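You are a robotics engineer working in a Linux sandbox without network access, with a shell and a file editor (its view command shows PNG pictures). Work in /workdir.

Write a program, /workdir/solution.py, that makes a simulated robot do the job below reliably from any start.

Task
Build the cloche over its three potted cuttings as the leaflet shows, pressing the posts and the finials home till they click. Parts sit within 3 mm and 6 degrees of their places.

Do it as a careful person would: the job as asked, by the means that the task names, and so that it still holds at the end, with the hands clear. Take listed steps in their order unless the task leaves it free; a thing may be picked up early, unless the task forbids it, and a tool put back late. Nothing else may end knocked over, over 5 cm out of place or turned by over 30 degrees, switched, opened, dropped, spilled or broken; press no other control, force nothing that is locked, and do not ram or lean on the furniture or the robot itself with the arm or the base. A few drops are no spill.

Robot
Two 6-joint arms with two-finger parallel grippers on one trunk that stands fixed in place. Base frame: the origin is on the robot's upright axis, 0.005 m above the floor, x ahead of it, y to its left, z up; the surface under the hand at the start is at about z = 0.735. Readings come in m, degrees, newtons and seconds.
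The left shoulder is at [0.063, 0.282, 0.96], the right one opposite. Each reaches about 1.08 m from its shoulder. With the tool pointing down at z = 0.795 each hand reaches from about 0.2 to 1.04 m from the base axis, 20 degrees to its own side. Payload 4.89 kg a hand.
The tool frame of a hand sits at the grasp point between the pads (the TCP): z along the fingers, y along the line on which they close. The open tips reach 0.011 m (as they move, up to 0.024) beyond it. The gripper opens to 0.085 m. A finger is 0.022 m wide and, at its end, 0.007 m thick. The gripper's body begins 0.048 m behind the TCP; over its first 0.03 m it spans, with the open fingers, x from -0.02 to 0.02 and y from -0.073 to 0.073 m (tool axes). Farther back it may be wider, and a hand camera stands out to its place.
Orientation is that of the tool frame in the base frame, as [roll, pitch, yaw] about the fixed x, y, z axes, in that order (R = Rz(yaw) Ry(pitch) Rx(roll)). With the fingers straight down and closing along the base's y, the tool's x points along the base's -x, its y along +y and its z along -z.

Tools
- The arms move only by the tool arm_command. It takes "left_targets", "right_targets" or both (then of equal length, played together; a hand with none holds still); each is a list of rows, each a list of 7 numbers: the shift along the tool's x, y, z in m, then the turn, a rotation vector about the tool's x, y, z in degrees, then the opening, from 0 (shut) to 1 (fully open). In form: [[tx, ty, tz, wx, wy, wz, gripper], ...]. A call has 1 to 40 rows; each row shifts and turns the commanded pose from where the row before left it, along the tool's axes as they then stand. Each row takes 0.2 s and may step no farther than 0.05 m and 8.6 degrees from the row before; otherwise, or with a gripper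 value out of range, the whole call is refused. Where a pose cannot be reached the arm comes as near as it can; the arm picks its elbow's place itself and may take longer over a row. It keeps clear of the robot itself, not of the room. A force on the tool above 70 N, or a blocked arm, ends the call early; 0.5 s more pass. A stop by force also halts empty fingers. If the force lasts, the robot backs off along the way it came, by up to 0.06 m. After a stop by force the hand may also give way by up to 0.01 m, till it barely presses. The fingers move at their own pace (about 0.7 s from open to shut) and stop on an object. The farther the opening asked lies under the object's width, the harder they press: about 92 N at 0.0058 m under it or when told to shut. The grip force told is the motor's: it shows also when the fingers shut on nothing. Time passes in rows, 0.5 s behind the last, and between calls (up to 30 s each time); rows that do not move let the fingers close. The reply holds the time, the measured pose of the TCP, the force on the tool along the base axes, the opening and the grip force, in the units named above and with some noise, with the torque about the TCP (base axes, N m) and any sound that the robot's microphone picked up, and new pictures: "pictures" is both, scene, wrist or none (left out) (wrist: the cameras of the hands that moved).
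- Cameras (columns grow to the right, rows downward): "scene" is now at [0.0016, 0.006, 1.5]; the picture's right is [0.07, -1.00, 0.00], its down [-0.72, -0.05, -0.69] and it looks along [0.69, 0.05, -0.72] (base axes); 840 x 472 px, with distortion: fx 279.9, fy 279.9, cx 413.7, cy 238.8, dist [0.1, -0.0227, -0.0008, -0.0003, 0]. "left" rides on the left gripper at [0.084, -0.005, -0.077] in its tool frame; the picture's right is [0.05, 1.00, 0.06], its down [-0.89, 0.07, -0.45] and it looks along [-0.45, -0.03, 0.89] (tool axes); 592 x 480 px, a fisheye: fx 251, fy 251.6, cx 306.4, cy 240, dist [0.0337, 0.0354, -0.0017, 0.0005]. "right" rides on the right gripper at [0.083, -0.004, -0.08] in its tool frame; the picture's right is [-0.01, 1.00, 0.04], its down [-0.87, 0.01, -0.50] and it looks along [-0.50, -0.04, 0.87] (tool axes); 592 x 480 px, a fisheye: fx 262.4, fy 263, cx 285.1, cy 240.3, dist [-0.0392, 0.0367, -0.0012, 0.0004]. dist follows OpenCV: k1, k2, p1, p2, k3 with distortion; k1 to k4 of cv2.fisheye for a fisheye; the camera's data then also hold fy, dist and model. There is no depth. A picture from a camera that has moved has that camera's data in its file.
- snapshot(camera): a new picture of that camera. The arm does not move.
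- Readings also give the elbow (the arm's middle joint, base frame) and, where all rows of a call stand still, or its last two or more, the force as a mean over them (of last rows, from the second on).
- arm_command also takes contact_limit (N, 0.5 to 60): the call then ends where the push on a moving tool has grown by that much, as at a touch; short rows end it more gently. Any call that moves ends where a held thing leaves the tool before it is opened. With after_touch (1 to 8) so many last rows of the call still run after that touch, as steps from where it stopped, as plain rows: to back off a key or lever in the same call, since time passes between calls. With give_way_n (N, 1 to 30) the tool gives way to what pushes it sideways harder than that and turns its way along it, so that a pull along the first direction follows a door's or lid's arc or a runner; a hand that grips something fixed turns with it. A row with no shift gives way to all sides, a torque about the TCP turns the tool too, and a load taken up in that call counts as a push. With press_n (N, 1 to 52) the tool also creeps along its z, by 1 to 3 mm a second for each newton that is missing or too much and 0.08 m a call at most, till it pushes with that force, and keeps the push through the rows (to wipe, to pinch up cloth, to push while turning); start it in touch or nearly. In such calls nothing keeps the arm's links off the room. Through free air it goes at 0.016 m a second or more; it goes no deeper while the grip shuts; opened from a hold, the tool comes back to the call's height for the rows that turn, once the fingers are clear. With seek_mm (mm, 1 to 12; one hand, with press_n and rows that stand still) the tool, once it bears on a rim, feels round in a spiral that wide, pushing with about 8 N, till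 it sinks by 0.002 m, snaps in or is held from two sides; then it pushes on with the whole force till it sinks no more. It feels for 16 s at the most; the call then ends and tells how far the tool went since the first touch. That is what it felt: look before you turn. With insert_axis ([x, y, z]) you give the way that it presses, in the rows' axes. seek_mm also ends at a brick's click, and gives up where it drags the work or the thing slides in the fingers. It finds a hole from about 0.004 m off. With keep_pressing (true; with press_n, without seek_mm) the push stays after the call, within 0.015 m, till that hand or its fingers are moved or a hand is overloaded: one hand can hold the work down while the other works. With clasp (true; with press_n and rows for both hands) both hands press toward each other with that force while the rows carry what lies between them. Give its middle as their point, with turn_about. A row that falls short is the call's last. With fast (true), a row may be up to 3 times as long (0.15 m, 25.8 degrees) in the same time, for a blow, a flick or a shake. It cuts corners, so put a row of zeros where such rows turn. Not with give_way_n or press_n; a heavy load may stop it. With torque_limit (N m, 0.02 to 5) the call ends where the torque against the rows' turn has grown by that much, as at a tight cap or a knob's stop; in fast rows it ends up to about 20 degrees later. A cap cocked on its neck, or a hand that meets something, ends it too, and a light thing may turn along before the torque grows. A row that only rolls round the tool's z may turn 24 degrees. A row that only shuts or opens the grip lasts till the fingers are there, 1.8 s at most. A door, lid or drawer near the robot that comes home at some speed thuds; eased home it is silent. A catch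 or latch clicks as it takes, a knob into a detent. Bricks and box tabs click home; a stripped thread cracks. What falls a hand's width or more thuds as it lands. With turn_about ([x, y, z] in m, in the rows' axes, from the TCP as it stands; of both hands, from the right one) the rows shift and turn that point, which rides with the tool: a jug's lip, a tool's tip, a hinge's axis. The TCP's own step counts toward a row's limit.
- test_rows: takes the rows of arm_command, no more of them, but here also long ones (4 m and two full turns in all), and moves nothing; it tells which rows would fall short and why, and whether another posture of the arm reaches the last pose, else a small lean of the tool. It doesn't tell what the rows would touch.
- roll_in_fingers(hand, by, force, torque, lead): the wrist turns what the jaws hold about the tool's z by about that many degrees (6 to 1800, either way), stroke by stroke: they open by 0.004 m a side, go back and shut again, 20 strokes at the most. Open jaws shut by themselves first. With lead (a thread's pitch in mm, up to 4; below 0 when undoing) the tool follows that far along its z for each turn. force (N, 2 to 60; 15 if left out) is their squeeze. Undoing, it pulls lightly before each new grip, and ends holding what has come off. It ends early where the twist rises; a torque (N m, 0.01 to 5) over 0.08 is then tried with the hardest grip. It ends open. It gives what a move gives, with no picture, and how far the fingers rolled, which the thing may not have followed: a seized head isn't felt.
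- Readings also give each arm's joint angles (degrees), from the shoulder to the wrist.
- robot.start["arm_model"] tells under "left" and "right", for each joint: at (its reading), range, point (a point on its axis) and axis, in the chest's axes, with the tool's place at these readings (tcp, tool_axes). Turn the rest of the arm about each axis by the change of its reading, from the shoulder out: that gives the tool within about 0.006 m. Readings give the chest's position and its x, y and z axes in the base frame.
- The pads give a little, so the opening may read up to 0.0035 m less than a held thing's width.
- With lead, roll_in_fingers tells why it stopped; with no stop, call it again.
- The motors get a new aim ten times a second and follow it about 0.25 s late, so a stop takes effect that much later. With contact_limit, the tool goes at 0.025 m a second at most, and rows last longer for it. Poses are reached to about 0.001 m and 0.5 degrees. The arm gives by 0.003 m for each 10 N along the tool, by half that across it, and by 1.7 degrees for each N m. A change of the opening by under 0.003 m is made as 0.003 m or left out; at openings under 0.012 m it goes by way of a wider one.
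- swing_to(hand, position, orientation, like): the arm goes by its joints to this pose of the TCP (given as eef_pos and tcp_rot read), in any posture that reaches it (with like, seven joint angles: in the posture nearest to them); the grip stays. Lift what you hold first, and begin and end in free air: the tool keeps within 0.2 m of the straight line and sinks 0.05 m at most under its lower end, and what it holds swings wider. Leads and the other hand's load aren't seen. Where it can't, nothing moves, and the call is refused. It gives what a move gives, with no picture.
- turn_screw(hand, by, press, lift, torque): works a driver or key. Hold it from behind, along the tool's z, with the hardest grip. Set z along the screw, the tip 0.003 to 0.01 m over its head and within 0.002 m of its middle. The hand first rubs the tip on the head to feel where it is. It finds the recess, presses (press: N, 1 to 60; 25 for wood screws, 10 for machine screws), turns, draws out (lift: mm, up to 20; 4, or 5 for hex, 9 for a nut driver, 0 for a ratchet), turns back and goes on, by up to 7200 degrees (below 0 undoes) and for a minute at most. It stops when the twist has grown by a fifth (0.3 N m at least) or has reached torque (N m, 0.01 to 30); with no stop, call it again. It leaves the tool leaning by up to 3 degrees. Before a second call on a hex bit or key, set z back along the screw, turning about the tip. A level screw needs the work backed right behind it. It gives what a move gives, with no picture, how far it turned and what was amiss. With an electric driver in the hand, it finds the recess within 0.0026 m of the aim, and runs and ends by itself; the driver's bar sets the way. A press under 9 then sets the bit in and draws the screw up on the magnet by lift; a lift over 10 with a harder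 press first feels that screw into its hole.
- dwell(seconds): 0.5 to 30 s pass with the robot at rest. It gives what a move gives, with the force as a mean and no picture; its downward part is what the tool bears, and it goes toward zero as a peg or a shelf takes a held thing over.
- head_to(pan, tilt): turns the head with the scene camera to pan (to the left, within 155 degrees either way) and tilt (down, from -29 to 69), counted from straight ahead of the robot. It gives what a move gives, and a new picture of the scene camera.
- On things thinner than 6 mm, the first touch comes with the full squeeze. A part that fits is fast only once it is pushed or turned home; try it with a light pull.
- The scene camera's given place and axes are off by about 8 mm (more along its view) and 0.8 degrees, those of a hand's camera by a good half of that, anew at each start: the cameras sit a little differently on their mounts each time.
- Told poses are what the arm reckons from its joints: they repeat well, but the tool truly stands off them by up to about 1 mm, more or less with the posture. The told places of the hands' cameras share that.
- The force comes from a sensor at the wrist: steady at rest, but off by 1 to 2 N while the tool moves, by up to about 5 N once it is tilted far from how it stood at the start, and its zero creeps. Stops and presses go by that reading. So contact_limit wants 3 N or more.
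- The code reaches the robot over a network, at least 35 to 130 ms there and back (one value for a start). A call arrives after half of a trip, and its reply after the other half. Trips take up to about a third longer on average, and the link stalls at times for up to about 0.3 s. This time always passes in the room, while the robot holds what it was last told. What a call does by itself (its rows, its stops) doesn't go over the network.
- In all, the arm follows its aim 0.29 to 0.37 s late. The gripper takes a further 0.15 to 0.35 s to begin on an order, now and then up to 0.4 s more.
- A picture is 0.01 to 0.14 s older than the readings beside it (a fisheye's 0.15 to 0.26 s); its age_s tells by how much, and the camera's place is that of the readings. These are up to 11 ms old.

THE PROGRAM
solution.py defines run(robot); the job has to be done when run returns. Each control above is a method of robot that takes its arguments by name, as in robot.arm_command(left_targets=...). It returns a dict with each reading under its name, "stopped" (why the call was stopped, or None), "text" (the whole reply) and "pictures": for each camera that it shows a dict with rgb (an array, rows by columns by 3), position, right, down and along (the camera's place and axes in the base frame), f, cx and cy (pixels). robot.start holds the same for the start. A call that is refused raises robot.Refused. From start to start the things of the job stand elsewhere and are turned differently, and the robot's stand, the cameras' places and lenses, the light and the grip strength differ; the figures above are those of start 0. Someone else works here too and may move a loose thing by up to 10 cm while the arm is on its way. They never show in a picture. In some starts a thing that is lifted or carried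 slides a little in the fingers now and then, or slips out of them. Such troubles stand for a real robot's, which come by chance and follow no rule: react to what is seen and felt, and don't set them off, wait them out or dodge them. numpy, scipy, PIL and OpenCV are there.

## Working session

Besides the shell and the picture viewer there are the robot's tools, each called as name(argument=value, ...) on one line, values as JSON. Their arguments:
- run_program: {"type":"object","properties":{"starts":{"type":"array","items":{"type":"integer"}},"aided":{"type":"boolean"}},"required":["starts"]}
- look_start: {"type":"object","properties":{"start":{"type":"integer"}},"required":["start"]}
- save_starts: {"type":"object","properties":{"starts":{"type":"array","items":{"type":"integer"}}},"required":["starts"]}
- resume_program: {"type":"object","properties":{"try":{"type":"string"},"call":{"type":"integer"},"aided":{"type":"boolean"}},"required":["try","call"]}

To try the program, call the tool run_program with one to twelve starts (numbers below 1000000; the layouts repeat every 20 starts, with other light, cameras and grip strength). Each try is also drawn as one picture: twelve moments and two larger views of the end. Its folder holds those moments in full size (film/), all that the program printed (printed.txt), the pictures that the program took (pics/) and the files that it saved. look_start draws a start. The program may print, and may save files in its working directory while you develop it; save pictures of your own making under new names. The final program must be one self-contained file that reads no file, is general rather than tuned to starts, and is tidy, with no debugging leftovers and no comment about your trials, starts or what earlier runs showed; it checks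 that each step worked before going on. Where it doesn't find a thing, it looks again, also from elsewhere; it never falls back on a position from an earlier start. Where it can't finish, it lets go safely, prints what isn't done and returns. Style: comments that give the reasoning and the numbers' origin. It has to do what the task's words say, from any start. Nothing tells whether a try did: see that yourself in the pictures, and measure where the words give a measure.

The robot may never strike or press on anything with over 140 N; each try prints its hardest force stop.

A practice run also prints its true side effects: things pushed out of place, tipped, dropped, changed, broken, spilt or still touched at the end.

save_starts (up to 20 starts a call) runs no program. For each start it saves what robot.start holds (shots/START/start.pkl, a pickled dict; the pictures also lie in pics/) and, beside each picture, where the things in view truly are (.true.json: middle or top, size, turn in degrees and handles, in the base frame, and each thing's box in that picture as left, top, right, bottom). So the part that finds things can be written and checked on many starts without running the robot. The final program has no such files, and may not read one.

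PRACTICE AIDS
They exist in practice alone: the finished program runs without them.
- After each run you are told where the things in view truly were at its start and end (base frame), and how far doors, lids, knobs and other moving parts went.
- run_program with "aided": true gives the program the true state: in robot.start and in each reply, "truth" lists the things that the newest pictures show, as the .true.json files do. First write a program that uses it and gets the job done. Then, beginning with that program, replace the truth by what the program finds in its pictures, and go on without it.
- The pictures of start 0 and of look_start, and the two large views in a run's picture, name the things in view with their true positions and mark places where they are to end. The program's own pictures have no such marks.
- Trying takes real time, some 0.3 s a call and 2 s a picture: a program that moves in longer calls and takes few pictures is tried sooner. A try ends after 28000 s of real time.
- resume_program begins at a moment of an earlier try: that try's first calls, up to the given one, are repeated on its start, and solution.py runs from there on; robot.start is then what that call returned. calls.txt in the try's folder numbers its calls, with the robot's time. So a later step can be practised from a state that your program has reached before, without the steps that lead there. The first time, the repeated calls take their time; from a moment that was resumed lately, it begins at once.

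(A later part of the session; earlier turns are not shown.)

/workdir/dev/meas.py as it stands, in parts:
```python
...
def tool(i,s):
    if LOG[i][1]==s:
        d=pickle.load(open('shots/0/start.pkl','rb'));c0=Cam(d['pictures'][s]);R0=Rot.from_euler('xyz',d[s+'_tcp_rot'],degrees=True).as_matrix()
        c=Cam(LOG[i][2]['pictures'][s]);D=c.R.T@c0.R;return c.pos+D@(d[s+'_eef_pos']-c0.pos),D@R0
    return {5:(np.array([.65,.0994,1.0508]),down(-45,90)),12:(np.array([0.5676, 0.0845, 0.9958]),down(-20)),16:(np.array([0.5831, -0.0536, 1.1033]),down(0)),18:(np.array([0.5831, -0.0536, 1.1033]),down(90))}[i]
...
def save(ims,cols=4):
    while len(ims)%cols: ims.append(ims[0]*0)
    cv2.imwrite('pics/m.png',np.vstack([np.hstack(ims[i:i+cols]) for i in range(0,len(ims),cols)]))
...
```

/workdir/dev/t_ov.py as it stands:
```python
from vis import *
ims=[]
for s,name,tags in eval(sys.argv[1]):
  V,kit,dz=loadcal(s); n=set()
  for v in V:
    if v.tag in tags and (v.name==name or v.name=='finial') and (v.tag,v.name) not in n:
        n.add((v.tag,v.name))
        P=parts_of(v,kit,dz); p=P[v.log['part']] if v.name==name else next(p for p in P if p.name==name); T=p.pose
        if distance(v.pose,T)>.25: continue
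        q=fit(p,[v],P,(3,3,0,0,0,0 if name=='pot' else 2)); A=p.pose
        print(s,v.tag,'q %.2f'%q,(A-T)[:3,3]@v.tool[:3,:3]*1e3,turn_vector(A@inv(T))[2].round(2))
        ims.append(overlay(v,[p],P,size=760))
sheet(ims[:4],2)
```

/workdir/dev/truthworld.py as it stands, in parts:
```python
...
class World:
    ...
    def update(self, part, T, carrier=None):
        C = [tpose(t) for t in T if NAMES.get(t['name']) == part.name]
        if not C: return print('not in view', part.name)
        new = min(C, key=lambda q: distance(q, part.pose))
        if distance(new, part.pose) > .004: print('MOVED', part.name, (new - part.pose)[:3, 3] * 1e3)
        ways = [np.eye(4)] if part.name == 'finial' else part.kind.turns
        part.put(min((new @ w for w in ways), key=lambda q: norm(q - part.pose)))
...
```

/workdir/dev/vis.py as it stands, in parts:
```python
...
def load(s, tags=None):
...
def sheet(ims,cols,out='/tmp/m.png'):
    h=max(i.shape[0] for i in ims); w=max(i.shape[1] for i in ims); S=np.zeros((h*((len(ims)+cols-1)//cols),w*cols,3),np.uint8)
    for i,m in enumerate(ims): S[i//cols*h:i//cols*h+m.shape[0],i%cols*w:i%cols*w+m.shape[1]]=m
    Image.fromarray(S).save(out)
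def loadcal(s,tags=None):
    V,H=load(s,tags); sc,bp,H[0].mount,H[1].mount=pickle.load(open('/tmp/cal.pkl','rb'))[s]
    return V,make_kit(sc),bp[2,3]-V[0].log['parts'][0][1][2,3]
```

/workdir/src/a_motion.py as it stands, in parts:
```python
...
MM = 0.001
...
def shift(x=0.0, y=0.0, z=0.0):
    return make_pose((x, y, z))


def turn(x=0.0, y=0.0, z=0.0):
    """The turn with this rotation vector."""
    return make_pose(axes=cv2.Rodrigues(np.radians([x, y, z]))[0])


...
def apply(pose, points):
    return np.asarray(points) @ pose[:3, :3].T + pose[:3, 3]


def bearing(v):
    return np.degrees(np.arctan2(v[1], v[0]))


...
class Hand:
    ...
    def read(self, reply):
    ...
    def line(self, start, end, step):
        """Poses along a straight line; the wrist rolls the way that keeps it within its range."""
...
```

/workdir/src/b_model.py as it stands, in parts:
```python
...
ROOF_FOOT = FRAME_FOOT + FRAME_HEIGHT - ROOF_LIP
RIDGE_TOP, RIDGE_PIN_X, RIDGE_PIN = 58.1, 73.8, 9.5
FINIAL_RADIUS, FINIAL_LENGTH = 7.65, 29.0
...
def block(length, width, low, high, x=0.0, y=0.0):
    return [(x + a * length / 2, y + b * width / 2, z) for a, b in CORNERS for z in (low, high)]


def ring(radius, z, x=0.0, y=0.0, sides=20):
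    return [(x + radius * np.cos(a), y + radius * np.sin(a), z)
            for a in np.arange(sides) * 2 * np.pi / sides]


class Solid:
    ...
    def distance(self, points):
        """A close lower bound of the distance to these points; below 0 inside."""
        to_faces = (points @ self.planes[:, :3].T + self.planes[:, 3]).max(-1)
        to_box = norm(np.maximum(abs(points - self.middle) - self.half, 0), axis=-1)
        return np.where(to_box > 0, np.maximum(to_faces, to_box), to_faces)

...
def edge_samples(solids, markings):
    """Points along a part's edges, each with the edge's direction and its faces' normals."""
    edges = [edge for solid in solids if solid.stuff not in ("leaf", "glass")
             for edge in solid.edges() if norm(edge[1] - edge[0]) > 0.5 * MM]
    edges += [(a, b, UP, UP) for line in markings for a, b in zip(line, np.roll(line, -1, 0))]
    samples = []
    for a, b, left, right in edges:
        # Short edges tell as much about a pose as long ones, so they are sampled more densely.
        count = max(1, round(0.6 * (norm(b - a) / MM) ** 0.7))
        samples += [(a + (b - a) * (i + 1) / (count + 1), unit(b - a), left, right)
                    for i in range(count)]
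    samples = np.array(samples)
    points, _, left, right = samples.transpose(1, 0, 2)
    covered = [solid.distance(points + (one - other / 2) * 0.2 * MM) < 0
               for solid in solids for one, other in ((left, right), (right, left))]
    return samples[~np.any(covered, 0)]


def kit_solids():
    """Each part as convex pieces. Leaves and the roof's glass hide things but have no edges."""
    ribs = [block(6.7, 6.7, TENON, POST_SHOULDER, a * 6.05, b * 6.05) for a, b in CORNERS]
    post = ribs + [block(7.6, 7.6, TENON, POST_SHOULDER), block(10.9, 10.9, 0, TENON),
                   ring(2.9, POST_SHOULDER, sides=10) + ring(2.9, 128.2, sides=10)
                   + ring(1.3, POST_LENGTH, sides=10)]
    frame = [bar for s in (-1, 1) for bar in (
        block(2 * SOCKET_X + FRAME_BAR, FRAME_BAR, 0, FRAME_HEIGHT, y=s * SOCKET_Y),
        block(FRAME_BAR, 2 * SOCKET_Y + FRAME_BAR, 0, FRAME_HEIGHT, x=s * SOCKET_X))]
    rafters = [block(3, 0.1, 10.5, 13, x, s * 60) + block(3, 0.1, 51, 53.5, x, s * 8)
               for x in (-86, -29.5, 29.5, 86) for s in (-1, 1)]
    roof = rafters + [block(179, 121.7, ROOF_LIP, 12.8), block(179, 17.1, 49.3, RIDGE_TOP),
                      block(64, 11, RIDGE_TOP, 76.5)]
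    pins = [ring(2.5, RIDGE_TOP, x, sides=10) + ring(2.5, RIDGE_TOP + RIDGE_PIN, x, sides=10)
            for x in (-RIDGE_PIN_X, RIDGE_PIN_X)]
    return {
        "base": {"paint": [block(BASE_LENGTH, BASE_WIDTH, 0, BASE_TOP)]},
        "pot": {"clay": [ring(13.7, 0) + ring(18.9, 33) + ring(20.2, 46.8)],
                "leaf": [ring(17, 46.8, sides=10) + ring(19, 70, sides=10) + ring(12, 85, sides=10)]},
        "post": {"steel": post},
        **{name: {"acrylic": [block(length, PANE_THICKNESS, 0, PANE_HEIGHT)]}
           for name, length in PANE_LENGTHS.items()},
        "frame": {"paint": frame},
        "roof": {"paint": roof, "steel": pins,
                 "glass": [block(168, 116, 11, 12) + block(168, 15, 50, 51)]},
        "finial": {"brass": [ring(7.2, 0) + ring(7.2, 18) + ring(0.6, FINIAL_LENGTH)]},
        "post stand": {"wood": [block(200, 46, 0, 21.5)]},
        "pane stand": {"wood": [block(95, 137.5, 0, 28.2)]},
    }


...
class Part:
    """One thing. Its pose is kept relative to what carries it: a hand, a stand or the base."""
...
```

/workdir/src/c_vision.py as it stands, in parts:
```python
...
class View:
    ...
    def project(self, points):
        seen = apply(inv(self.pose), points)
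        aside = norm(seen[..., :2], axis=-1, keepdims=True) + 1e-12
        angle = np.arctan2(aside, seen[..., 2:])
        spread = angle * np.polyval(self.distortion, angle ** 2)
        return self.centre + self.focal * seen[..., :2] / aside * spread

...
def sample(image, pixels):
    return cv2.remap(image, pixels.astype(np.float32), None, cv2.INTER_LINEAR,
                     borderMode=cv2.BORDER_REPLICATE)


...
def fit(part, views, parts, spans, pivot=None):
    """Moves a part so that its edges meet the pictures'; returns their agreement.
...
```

```bash
cd /workdir/dev && export OMP_NUM_THREADS=1 && sed -i 's/58.1, 73.8, 9.5/58.1, 76.3, 9.5/' ../src/b_model.py && cat > t_pin.py <<'E'
from vis import *
ims=[];E=[]
for s in range(12):
    V,kit,dz=loadcal(s); sc=kit['post'].width/.019
    for v in V:
        if (v.name!='roof' or v.tag=='lineup') and v.name!='finial': continue
        t=next((t for t in v.log['truth'] if t['name']=='cloche roof'),None)
        if t is None: continue
        T=shift(*t['centre'][:2],t['foot_top_z'][0]+dz)@turn(z=t['yaw'])
        if distance(T,v.pose)>.3: continue
        p=Part(kit['roof'],T); q=fit(p,[v],[p],(5,5,0,0,0,3)); E.append([q,*(p.pose-T)[:3,3]@v.tool[:3,:2]*1e3]); 
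        if s in(1,2,5):
          for sg in (1,-1):
            c=v.project(apply(p.pose,np.array([sg*76.3,0,62])*MM*sc)); k=8; lo=c-12.5
            im=cv2.warpAffine(v.rgb,np.array([[k,0,-lo[0]*k],[0,k,-lo[1]*k]]),(200,200),flags=cv2.INTER_CUBIC).clip(0,255).astype(np.uint8)
            for q in v.project(apply(p.pose,np.array(ring(2.5,58.1,sg*76.3,sides=8)+ring(2.5,67.6,sg*76.3,sides=8))*MM*sc)): cv2.circle(im,tuple(np.rint((q-lo)*k*16).astype(int)),18,(255,0,0),-1,cv2.LINE_AA,4)
            ims.append(im)
print(np.array(E).T); print(np.median(E,0))
sheet(ims[:21],7)
E
python t_pin.py
```

```text
[[ 0.49  0.51  0.51  0.64  0.56  0.64  0.51  0.52  0.66  0.    0.49  0.5   0.61  0.5   0.61  0.47  0.45  0.53  0.48  0.52  0.57  0.51  0.51  0.6   0.52  0.55  0.6   0.49  0.59  0.64  0.56  0.6
   0.59  0.53  0.52  0.6   0.5   0.55]
 [ 2.19  2.67  1.22  1.71  0.48  0.62  1.67  1.2  -0.02  0.    2.58  1.63  0.29  0.07  0.89  1.58  2.18  2.26  2.55  0.41  0.97  0.44  0.37  1.07  1.01  0.32  0.56  0.12  1.4   0.18  0.17  0.2
   1.5   0.55  1.54  0.64  0.36  1.06]
 [ 1.31  0.91  0.43  0.55  0.84  0.53  0.88  0.6   1.33  0.    0.77  0.94  1.01  0.96  0.27  0.63  0.42 -0.06  0.79  1.15  0.33  0.6   0.41  0.64  0.51 -0.13  0.09  0.32 -0.1   0.38  0.24  0.18
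  -0.11  0.26  0.54  0.58  0.87  0.56]]
[0.53 0.93 0.54]
```

View /tmp/m.png

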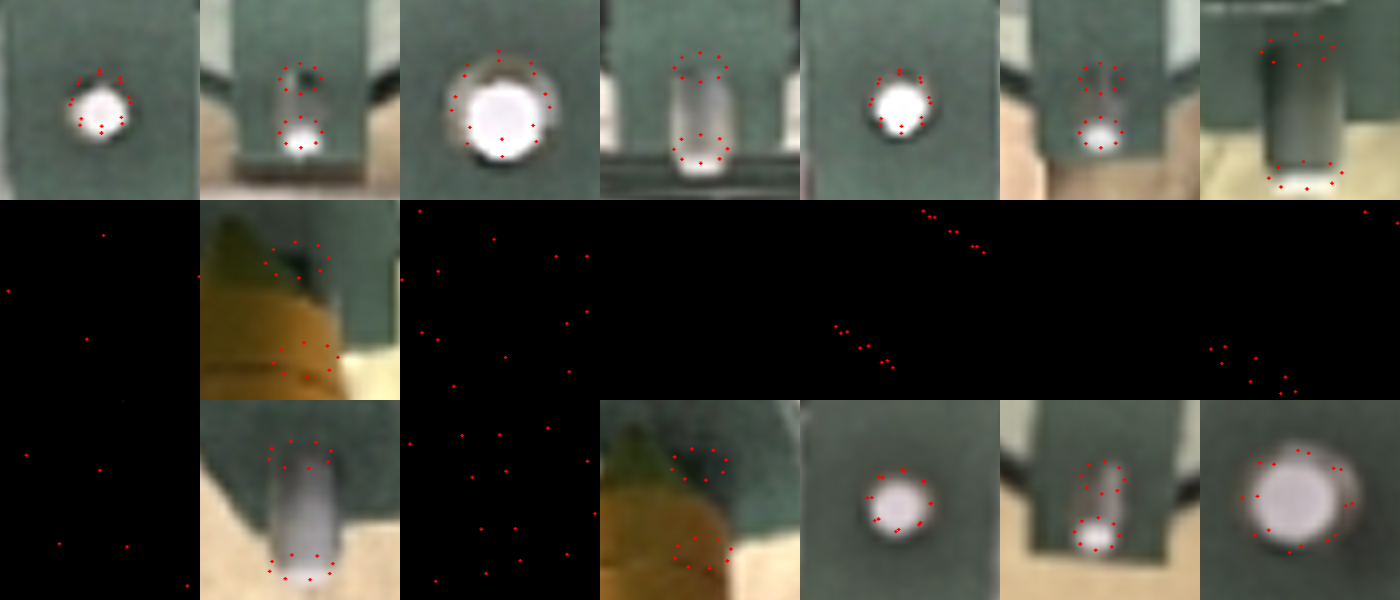

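```bash
cd /workdir/dev && export OMP_NUM_THREADS=1 && python - <<'E'
s=open('../src/b_model.py').read()
s=s.replace("for x in (-86, -29.5, 29.5, 86) for","for x in (-29.5, 29.5) for").replace('if solid.stuff not in ("leaf", "glass")','if solid.stuff != "leaf"')
s=s.replace("block(168, 116, 11, 12) + block(168, 15, 50, 51)","block(169, 119, 11, 12) + block(169, 16, 51, 52)").replace("Leaves and the roof's glass hide things","Leaves hide things")
open('../src/b_model.py','w').write(s)
E
python t_pin.py
```

```text
[[ 0.47  0.51  0.49  0.64  0.6   0.63  0.47  0.56  0.57  0.    0.49  0.5   0.59  0.53  0.61  0.45  0.43  0.52  0.48  0.54  0.53  0.5   0.51  0.58  0.51  0.53  0.57  0.48  0.57  0.63  0.56  0.58
   0.56  0.54  0.52  0.58  0.49  0.54]
 [ 3.19 -0.19  1.72  1.54  0.24  0.6  -0.46  1.17 -0.68  0.    2.63 -0.63  0.22  1.73  1.03 -0.68 -0.41  2.31  1.16  0.8   1.1   0.33  0.59  1.17  0.95  0.59  0.66 -1.93  0.35  0.19  0.15  0.48
   2.02  0.52  1.42  0.62  0.21  0.04]
 [ 1.32  0.9   0.42  0.55  0.84  0.53  0.67  0.62 -5.98  0.    0.75  1.61  1.02  0.83  0.26  0.57  0.2  -0.06  0.73  1.15  0.34  0.59  0.41  0.63  0.5  -0.13  0.1   0.29 -0.12  0.39  0.24  0.18
  -0.09  0.26  0.54  0.57  0.85  0.59]]
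[0.53 0.59 0.53]
```

```bash
cd /workdir/dev && export OMP_NUM_THREADS=1 && cat > t_prof.py <<'E'
from vis import *
import matplotlib; matplotlib.use('Agg'); import matplotlib.pyplot as plt
f,A=plt.subplots(3,4,figsize=(16,9))
for s in (0,2,4,5,7,8,9):
    V,kit,dz=loadcal(s,('locate',)); sc=kit['post'].width/.019
    v=next(v for v in V if v.name=='roof')
    t=next((t for t in v.log['truth'] if t['name']=='cloche roof'),None)
    T=shift(*t['centre'][:2],t['foot_top_z'][0]+dz)@turn(z=t['yaw'])
    if T[:3,0]@v.tool[:3,0]<0: T=T@turn(z=180)
    x=np.arange(-100,100,.1)
    for r,(y,z) in enumerate(((6.8,58.1),(18,45.7),(50,20.8))):
        P=np.array([[(a,sg*(y+d),z-.78*d*(r>0)) for a in x] for sg in(1,-1) for d in ((0,) if r==0 else (-4,-2,0,2,4))])
        L=sample(v.rgb,v.project(apply(T,P*MM*sc))).mean((0,2))
        for c,x0 in enumerate((-87,-29.5,29.5,87)): A[r,c].plot(x,L,label=str(s)); A[r,c].set_xlim(x0-8,x0+8); A[r,c].grid(True)
A[0,0].legend(); plt.tight_layout(); plt.savefig('/tmp/m.png',dpi=80)
E
python t_prof.py
```

```text
Traceback (most recent call last):
  File "/workdir/dev/t_prof.py", line 2, in <module>
    import matplotlib; matplotlib.use('Agg'); import matplotlib.pyplot as plt
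    ^^^^^^^^^^^^^^^^^
ModuleNotFoundError: No module named 'matplotlib'
```

```bash
cd /workdir/dev && export OMP_NUM_THREADS=1 && cat > t_prof.py <<'E'
from vis import *
A=[np.full((200,360,3),255,np.uint8) for _ in range(12)]
for a in A:
    for k in range(19): cv2.line(a,(k*20,0),(k*20,200),(0,0,0) if k==9 else (220,220,220))
COL=[(255,0,0),(0,160,0),(0,0,255),(200,150,0),(200,0,200),(0,180,180),(90,90,90)]
for s,col in zip((0,2,4,5,7,8,9),COL):
    V,kit,dz=loadcal(s,('locate',)); sc=kit['post'].width/.019
    v=next(v for v in V if v.name=='roof')
    t=next((t for t in v.log['truth'] if t['name']=='cloche roof'),None)
    T=shift(*t['centre'][:2],t['foot_top_z'][0]+dz)@turn(z=t['yaw'])
    if T[:3,0]@v.tool[:3,0]<0: T=T@turn(z=180)
    x=np.arange(-100,100,.1)
    for r,(y,z) in enumerate(((6.8,58.1),(18,45.7),(50,20.8))):
        P=np.array([[(a,sg*(y+d),z-.78*d*(r>0)) for a in x] for sg in(1,-1) for d in ((0,) if r==0 else (-4,-2,0,2,4))])
        L=sample(v.rgb,v.project(apply(T,P*MM*sc))).mean((0,2))
        for c,x0 in enumerate((-87,-30,30,87)): cv2.polylines(A[r*4+c],[np.c_[(x-x0+9)*20,230-L].astype(np.int32)],False,col,1,cv2.LINE_AA)
sheet([np.pad(a,((3,3),(3,3),(0,0))) for a in A],4)
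E
python t_prof.py
```

```text
(no output)
```

View /tmp/m.png

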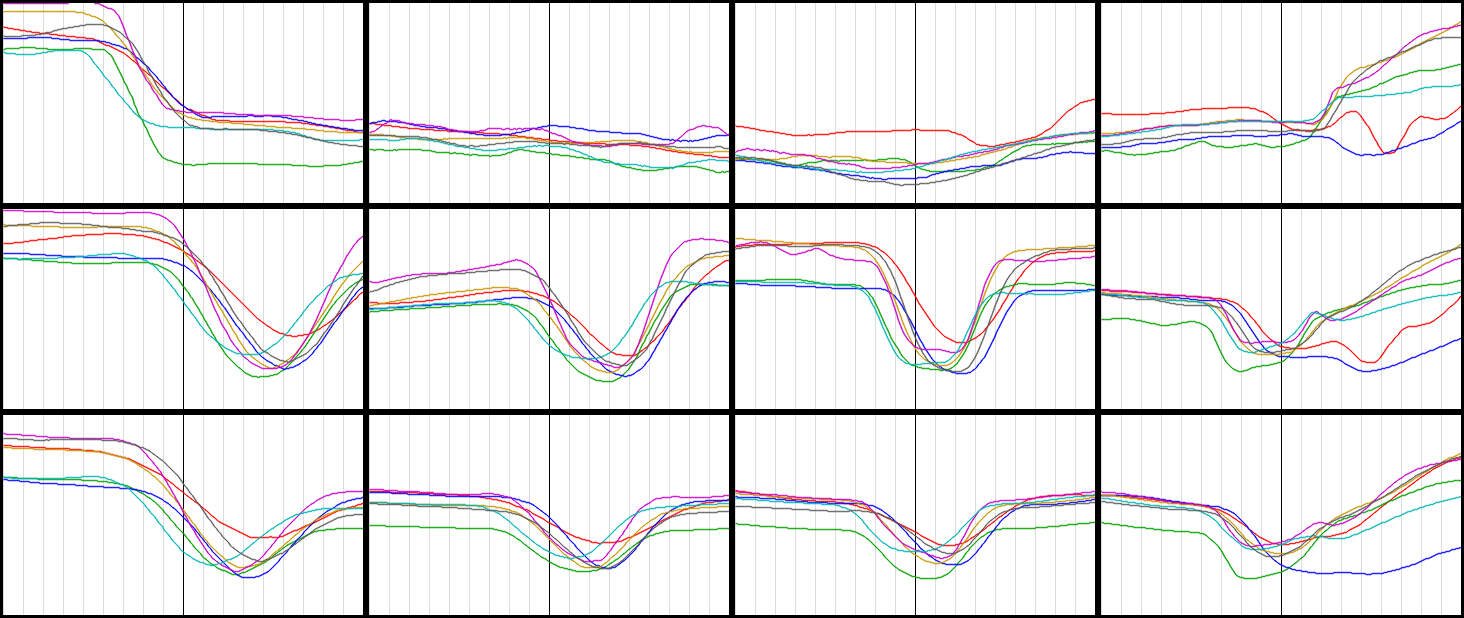

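```bash
cd /workdir/dev && export OMP_NUM_THREADS=1 && python - <<'E'
s=open('../src/b_model.py').read()
s=s.replace("for x in (-29.5, 29.5) for","for x in (-86.2, -29.8, 29.8, 86.2) for").replace('if solid.stuff != "leaf"','if solid.stuff not in ("leaf", "glass")')
s=s.replace("block(3, 0.1, 10.5, 13, x, s * 60) + block(3, 0.1, 51, 53.5, x, s * 8)","block(3.7, 0.1, 8.7, 12.7, x, s * 59) + block(3.7, 0.1, 47.5, 51.5, x, s * 8)")
s=s.replace("block(169, 119, 11, 12) + block(169, 16, 51, 52)","block(168, 116, 7, 8) + block(168, 15, 46, 47)").replace("Leaves hide things","Leaves and the roof's glass hide things")
open('../src/b_model.py','w').write(s)
E
python t_pin.py; python t_ov.py "[(0,'roof',('locate','grip')),(4,'roof',('locate','confirm'))]"
```

```text
[[ 0.52  0.54  0.51  0.7   0.64  0.7   0.55  0.59  0.62  0.    0.53  0.54  0.71  0.61  0.68  0.51  0.45  0.59  0.56  0.6   0.64  0.61  0.6   0.65  0.62  0.6   0.67  0.61  0.67  0.68  0.67  0.66
   0.69  0.65  0.61  0.64  0.61  0.63]
 [ 1.12  1.09 -0.1   1.21  0.26  0.33  1.19  0.32 -0.19  0.    1.94  1.09 -0.05  0.39  0.79  1.07  1.15  1.51  1.3   0.48  0.59  0.43  0.29  0.81  1.01  0.25  0.42  0.08  0.07 -0.08  0.15  0.17
   0.8   0.63  0.78  0.48  0.43 -0.38]
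 [ 1.31  0.9   0.45  0.55  0.79  0.54  0.81  0.61  1.29  0.    0.85  1.01  1.01  0.92  0.25  0.6   0.21 -0.07  0.77  1.15  0.31  0.57  0.39  0.65  0.52 -0.12  0.1   0.29 -0.11  0.39  0.23  0.17
  -0.13  0.23  0.53  0.58  0.84  0.59]]
[0.61 0.45 0.55]
0 locate q 0.52 [ 1.03  1.3  -0.17] -0.54
0 grip q 0.53 [ 1.22 -0.24 -0.21] -0.46
4 locate q 0.59 [ 1.49 -0.06 -0.  ] -0.47
```

View /tmp/m.png

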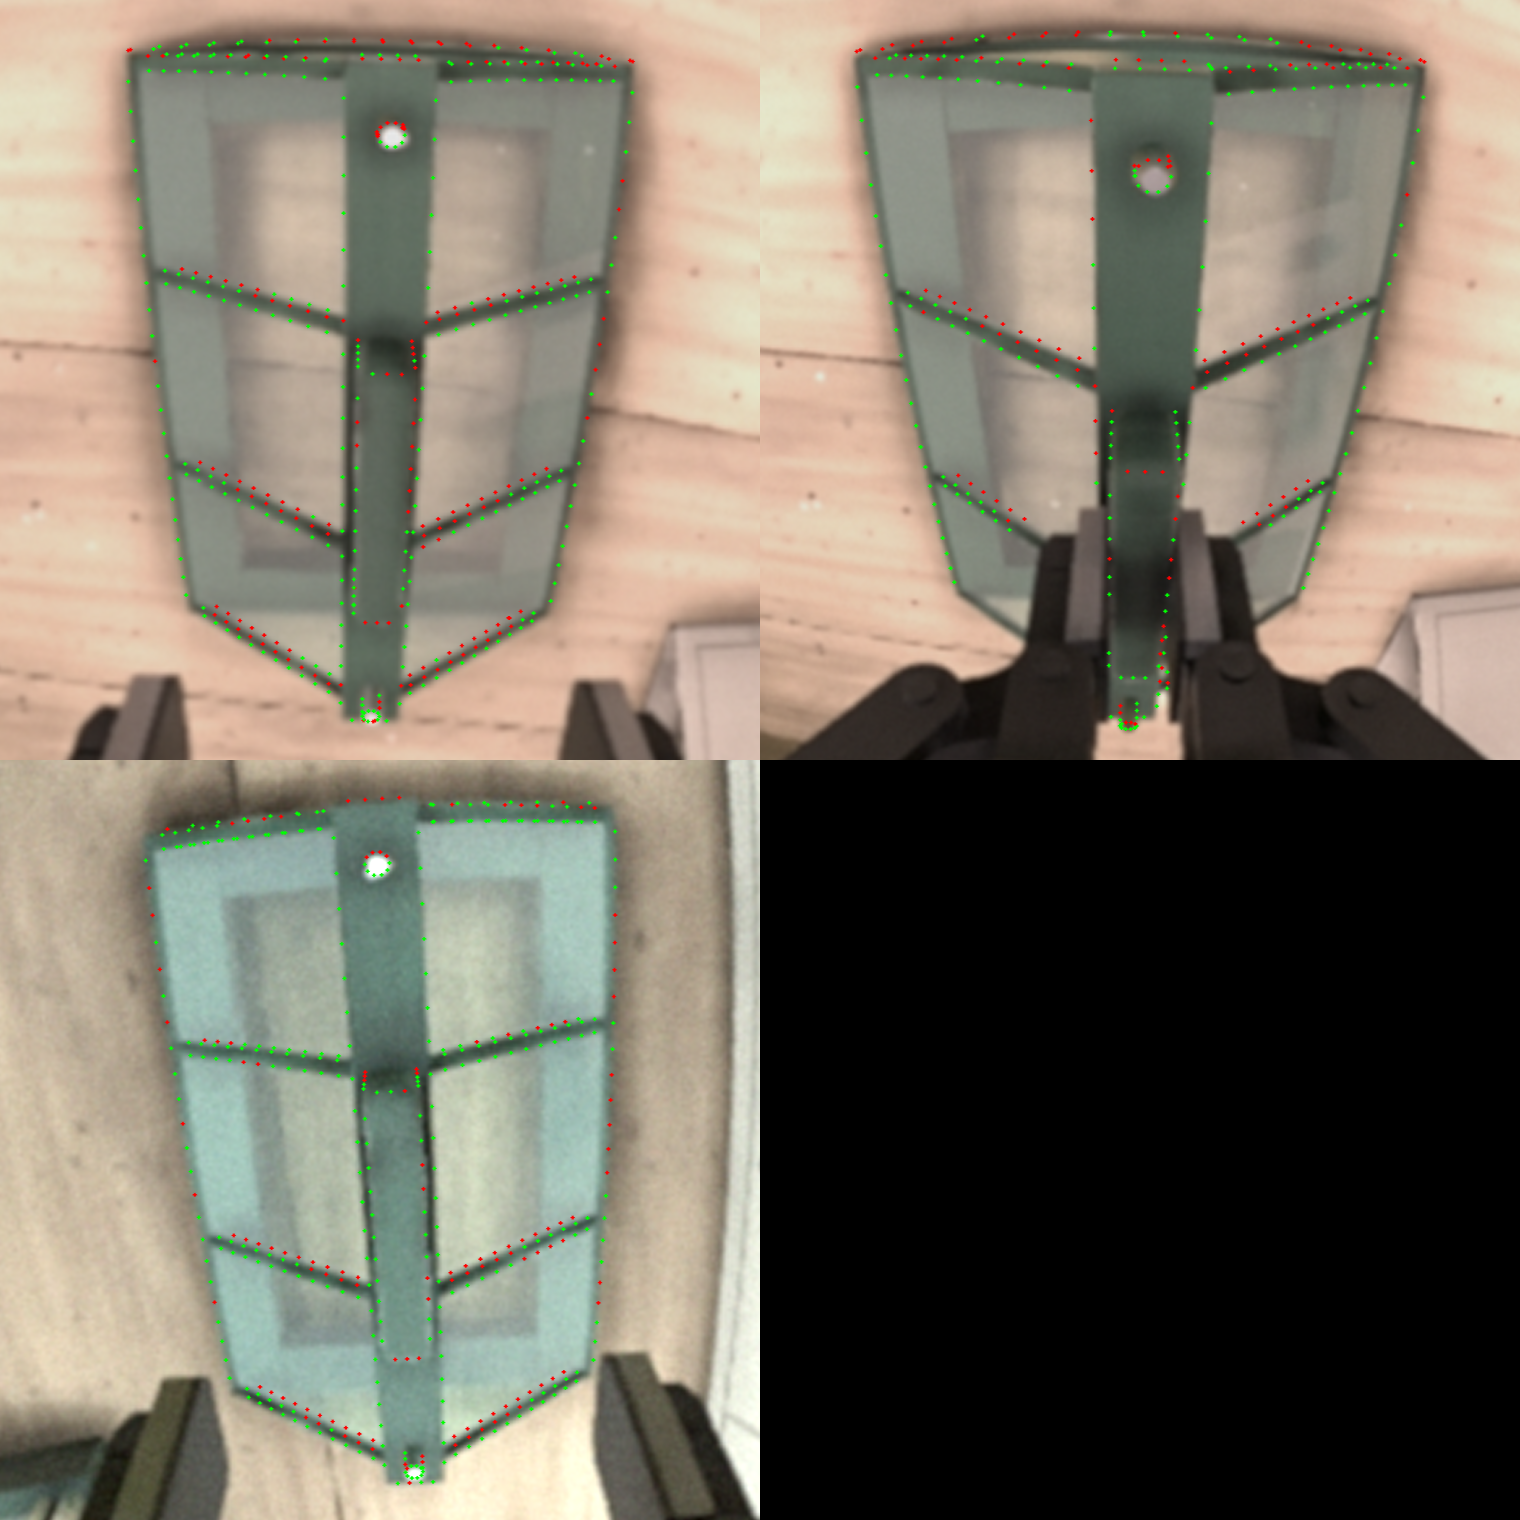

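```bash
cd /workdir/dev && export OMP_NUM_THREADS=1 && sed -i 's/block(3.7, 0.1, 8.7, 12.7, x, s \* 59) + block(3.7, 0.1, 47.5, 51.5, x, s \* 8)/block(3.4, 0.1, 9.7, 12.7, x, s * 59) + block(3.4, 0.1, 48.5, 51.5, x, s * 8)/' ../src/b_model.py && python t_pin.py | tail -1; python - <<'E'
from vis import *
import json,collections
C=collections.Counter()
for s in range(40):
    T={}
    for f in glob.glob(f'/workdir/shots/{s}/pics/*scene*.true.json')+glob.glob(f'/workdir/shots/{s}/*scene*.true.json'):
        J=json.load(open(f)); J=J if isinstance(J,list) else next(v for v in J.values() if isinstance(v,list))
    C.update({t['name'] for t in J})
    if s%4: continue
    P=[t for t in J if t['name']=='grooved post']; c=np.array([t['centre'][:2] for t in P]); b=bearing(c[-1]-c[0])
    Q=[t for t in J if 'pane' in t['name']]; d=np.array([t['centre'] for t in Q]); 
    print(s,[round((t['yaw']-b+45)%90-45) for t in P],[t['tilt'] for t in P],((d-d.mean(0))@turn(z=Q[0]['yaw'])[:3,:2]*1e3).round().T.tolist(),[t['name'][0] for t in Q],[t['yaw'] for t in Q],[t['tilt'] for t in Q])
print(C)
E
grep -h "grip" ../runs/013_start[45]/printed.txt | cut -c1-60 | head -34; sed -n 30,34p ../runs/013_start4/calls.txt | cut -c1-300
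```

```text
[0.63 0.41 0.55]
0 [-9, -5, -28, 23] [0, 0, 0, 0] [[-0.0, -0.0, 0.0, 0.0], [50.0, 17.0, -17.0, -50.0]] ['s', 's', 'l', 'l'] [55.0, 55.0, 55.0, 55.0] [0, 0, 0, 0]
4 [2, 10, 19, -32] [0, 0, 0, 0] [[-0.0, 0.0, 0.0, -0.0], [51.0, 17.0, -17.0, -51.0]] ['s', 's', 'l', 'l'] [-103.0, -103.0, -103.0, -103.0] [0, 0, 0, 0]
8 [-44, 38, 1, -32] [0, 0, 0, 0] [[1.0, -0.0, 0.0, -1.0], [52.0, 17.0, -17.0, -52.0]] ['s', 's', 'l', 'l'] [71.0, 71.0, 71.0, 71.0] [0, 0, 0, 0]
12 [24, 14, 22, -5] [0, 0, 0, 0] [[1.0, 0.0, 0.0, -1.0], [50.0, 16.0, -17.0, -50.0]] ['s', 's', 'l', 'l'] [115.0, 115.0, 115.0, 115.0] [0, 0, 0, 0]
16 [23, -10, 11, 22] [0, 0, 0, 0] [[-0.0, -0.0, 0.0, 0.0], [51.0, 17.0, -17.0, -51.0]] ['s', 's', 'l', 'l'] [93.0, 93.0, 93.0, 93.0] [0, 0, 0, 0]
20 [-9, -5, -28, 23] [0, 0, 0, 0] [[-0.0, -0.0, 0.0, 0.0], [50.0, 17.0, -17.0, -50.0]] ['s', 's', 'l', 'l'] [55.0, 55.0, 55.0, 55.0] [0, 0, 0, 0]
24 [2, 10, 19, -32] [0, 0, 0, 0] [[0.0, 0.0, -0.0, -1.0], [52.0, 17.0, -17.0, -51.0]] ['s', 's', 'l', 'l'] [-103.0, -103.0, -103.0, -103.0] [0, 0, 0, 0]
28 [-44, 38, 1, -32] [0, 0, 0, 0] [[1.0, -0.0, 0.0, -1.0], [52.0, 17.0, -17.0, -52.0]] ['s', 's', 'l', 'l'] [71.0, 71.0, 71.0, 71.0] [0, 0, 0, 0]
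32 [24, 14, 22, -5] [0, 0, 0, 0] [[1.0, 0.0, 0.0, -1.0], [50.0, 16.0, -17.0, -50.0]] ['s', 's', 'l', 'l'] [115.0, 115.0, 115.0, 115.0] [0, 0, 0, 0]
36 [23, -10, 11, 22] [0, 0, 0, 0] [[-0.0, -0.0, 0.0, 0.0], [51.0, 17.0, -17.0, -51.0]] ['s', 's', 'l', 'l'] [93.0, 93.0, 93.0, 93.0] [0, 0, 0, 0]
Counter({'potted coleus cutting': 40, 'grooved post': 40, 'brass finial': 40, 'long acrylic pane': 40, 'cloche top frame': 40, 'short acrylic pane': 40, 'cloche base': 40, 'cloche roof': 40})
    grip pot left 40.0 [  0.6   -0.08 -51.29] 0.1
    grip pot right 40.4 [  0.58  -0.04 -61.65] 0.141
    grip pot right 39.6 [0.51 0.86 4.26] 10.1
    grip post left 19.2 [ 0.51  0.04 66.92] 0.1
    grip post left 18.8 [ 0.53  0.06 54.94] 0.1
    grip post left 18.8 [ 0.56 -0.01 41.85] 0.141
    grip post right 18.8 [  0.77   0.28 -45.83] 0.316
    grip short pane right 3.6 [  0.75   0.14 -83.03] 0.316
    grip short pane right 3.6 [  0.78   0.22 -83.3 ] 0.283
    grip long pane right 3.6 [  0.68   0.18 -82.23] 0.224
    grip long pane right 3.6 [  0.72   0.   -82.71] 0.0
    grip frame right 20.8 [  0.51   0.06 -71.11] 0.2
    grip roof left 11.2 [ 0.77  0.1  85.92] 0.1
    grip pot left 40.5 [ 0.44 -0.06 18.52] 0.2
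    grip pot left 41.3 [  0.67   0.1  -73.81] 0.1
    grip pot left 40.8 [ 0.77  0.   18.87] 0.0
    grip post left 19.5 [ 0.41  0.1  82.56] 0.1
    grip post left 19.5 [  0.42   0.11 -32.56] 0.2
    grip post left 19.5 [ 0.4  -0.1  86.38] 0.1
    grip post left 19.5 [  0.4   -0.06 -38.4 ] 0.1
    grip short pane left 4.0 [ 0.53  0.01 87.28] 0.2
    grip short pane left 4.0 [ 0.56  0.1  87.38] 0.1
    grip long pane left 4.0 [ 0.6  -0.2  87.59] 0.2
    grip long pane left 4.0 [ 0.63 -0.09 87.74] 0.224
    grip frame left 21.5 [ 0.71  0.17 50.67] 0.316
    grip roof right 11.5 [ 0.7   0.21 86.24] 0.224
30 41.2 s snapshot
31 43.2 s arm_command
32 43.2 s snapshot
33 46.8 s arm_command
34 46.9 s snapshot
```

```bash
cd /workdir/dev && python - <<'E'
from PIL import Image
import numpy as np, cv2, glob
ims=[]
for s in range(40):
    f=glob.glob(f'/workdir/shots/{s}/pics/*scene.png')[0]; im=np.array(Image.open(f).convert('RGB'))
    r=im[90:230,250:600].astype(float); m=cv2.boxFilter(r.min(2)-2*(r.max(2)-r.min(2)),-1,(90,56)); y,x=np.unravel_index(m.argmax(),m.shape); y+=90;x+=250
    ims.append(cv2.resize(im[y-42:y+42,x-58:x+58],None,fx=2.7,fy=2.7,interpolation=cv2.INTER_CUBIC))
h,w=ims[0].shape[:2]
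Image.fromarray(np.vstack([np.hstack(ims[i*5+10:i*5+15]) for i in range(6)])).save('/tmp/leaf.png')
E
```

```text
(no output)
```

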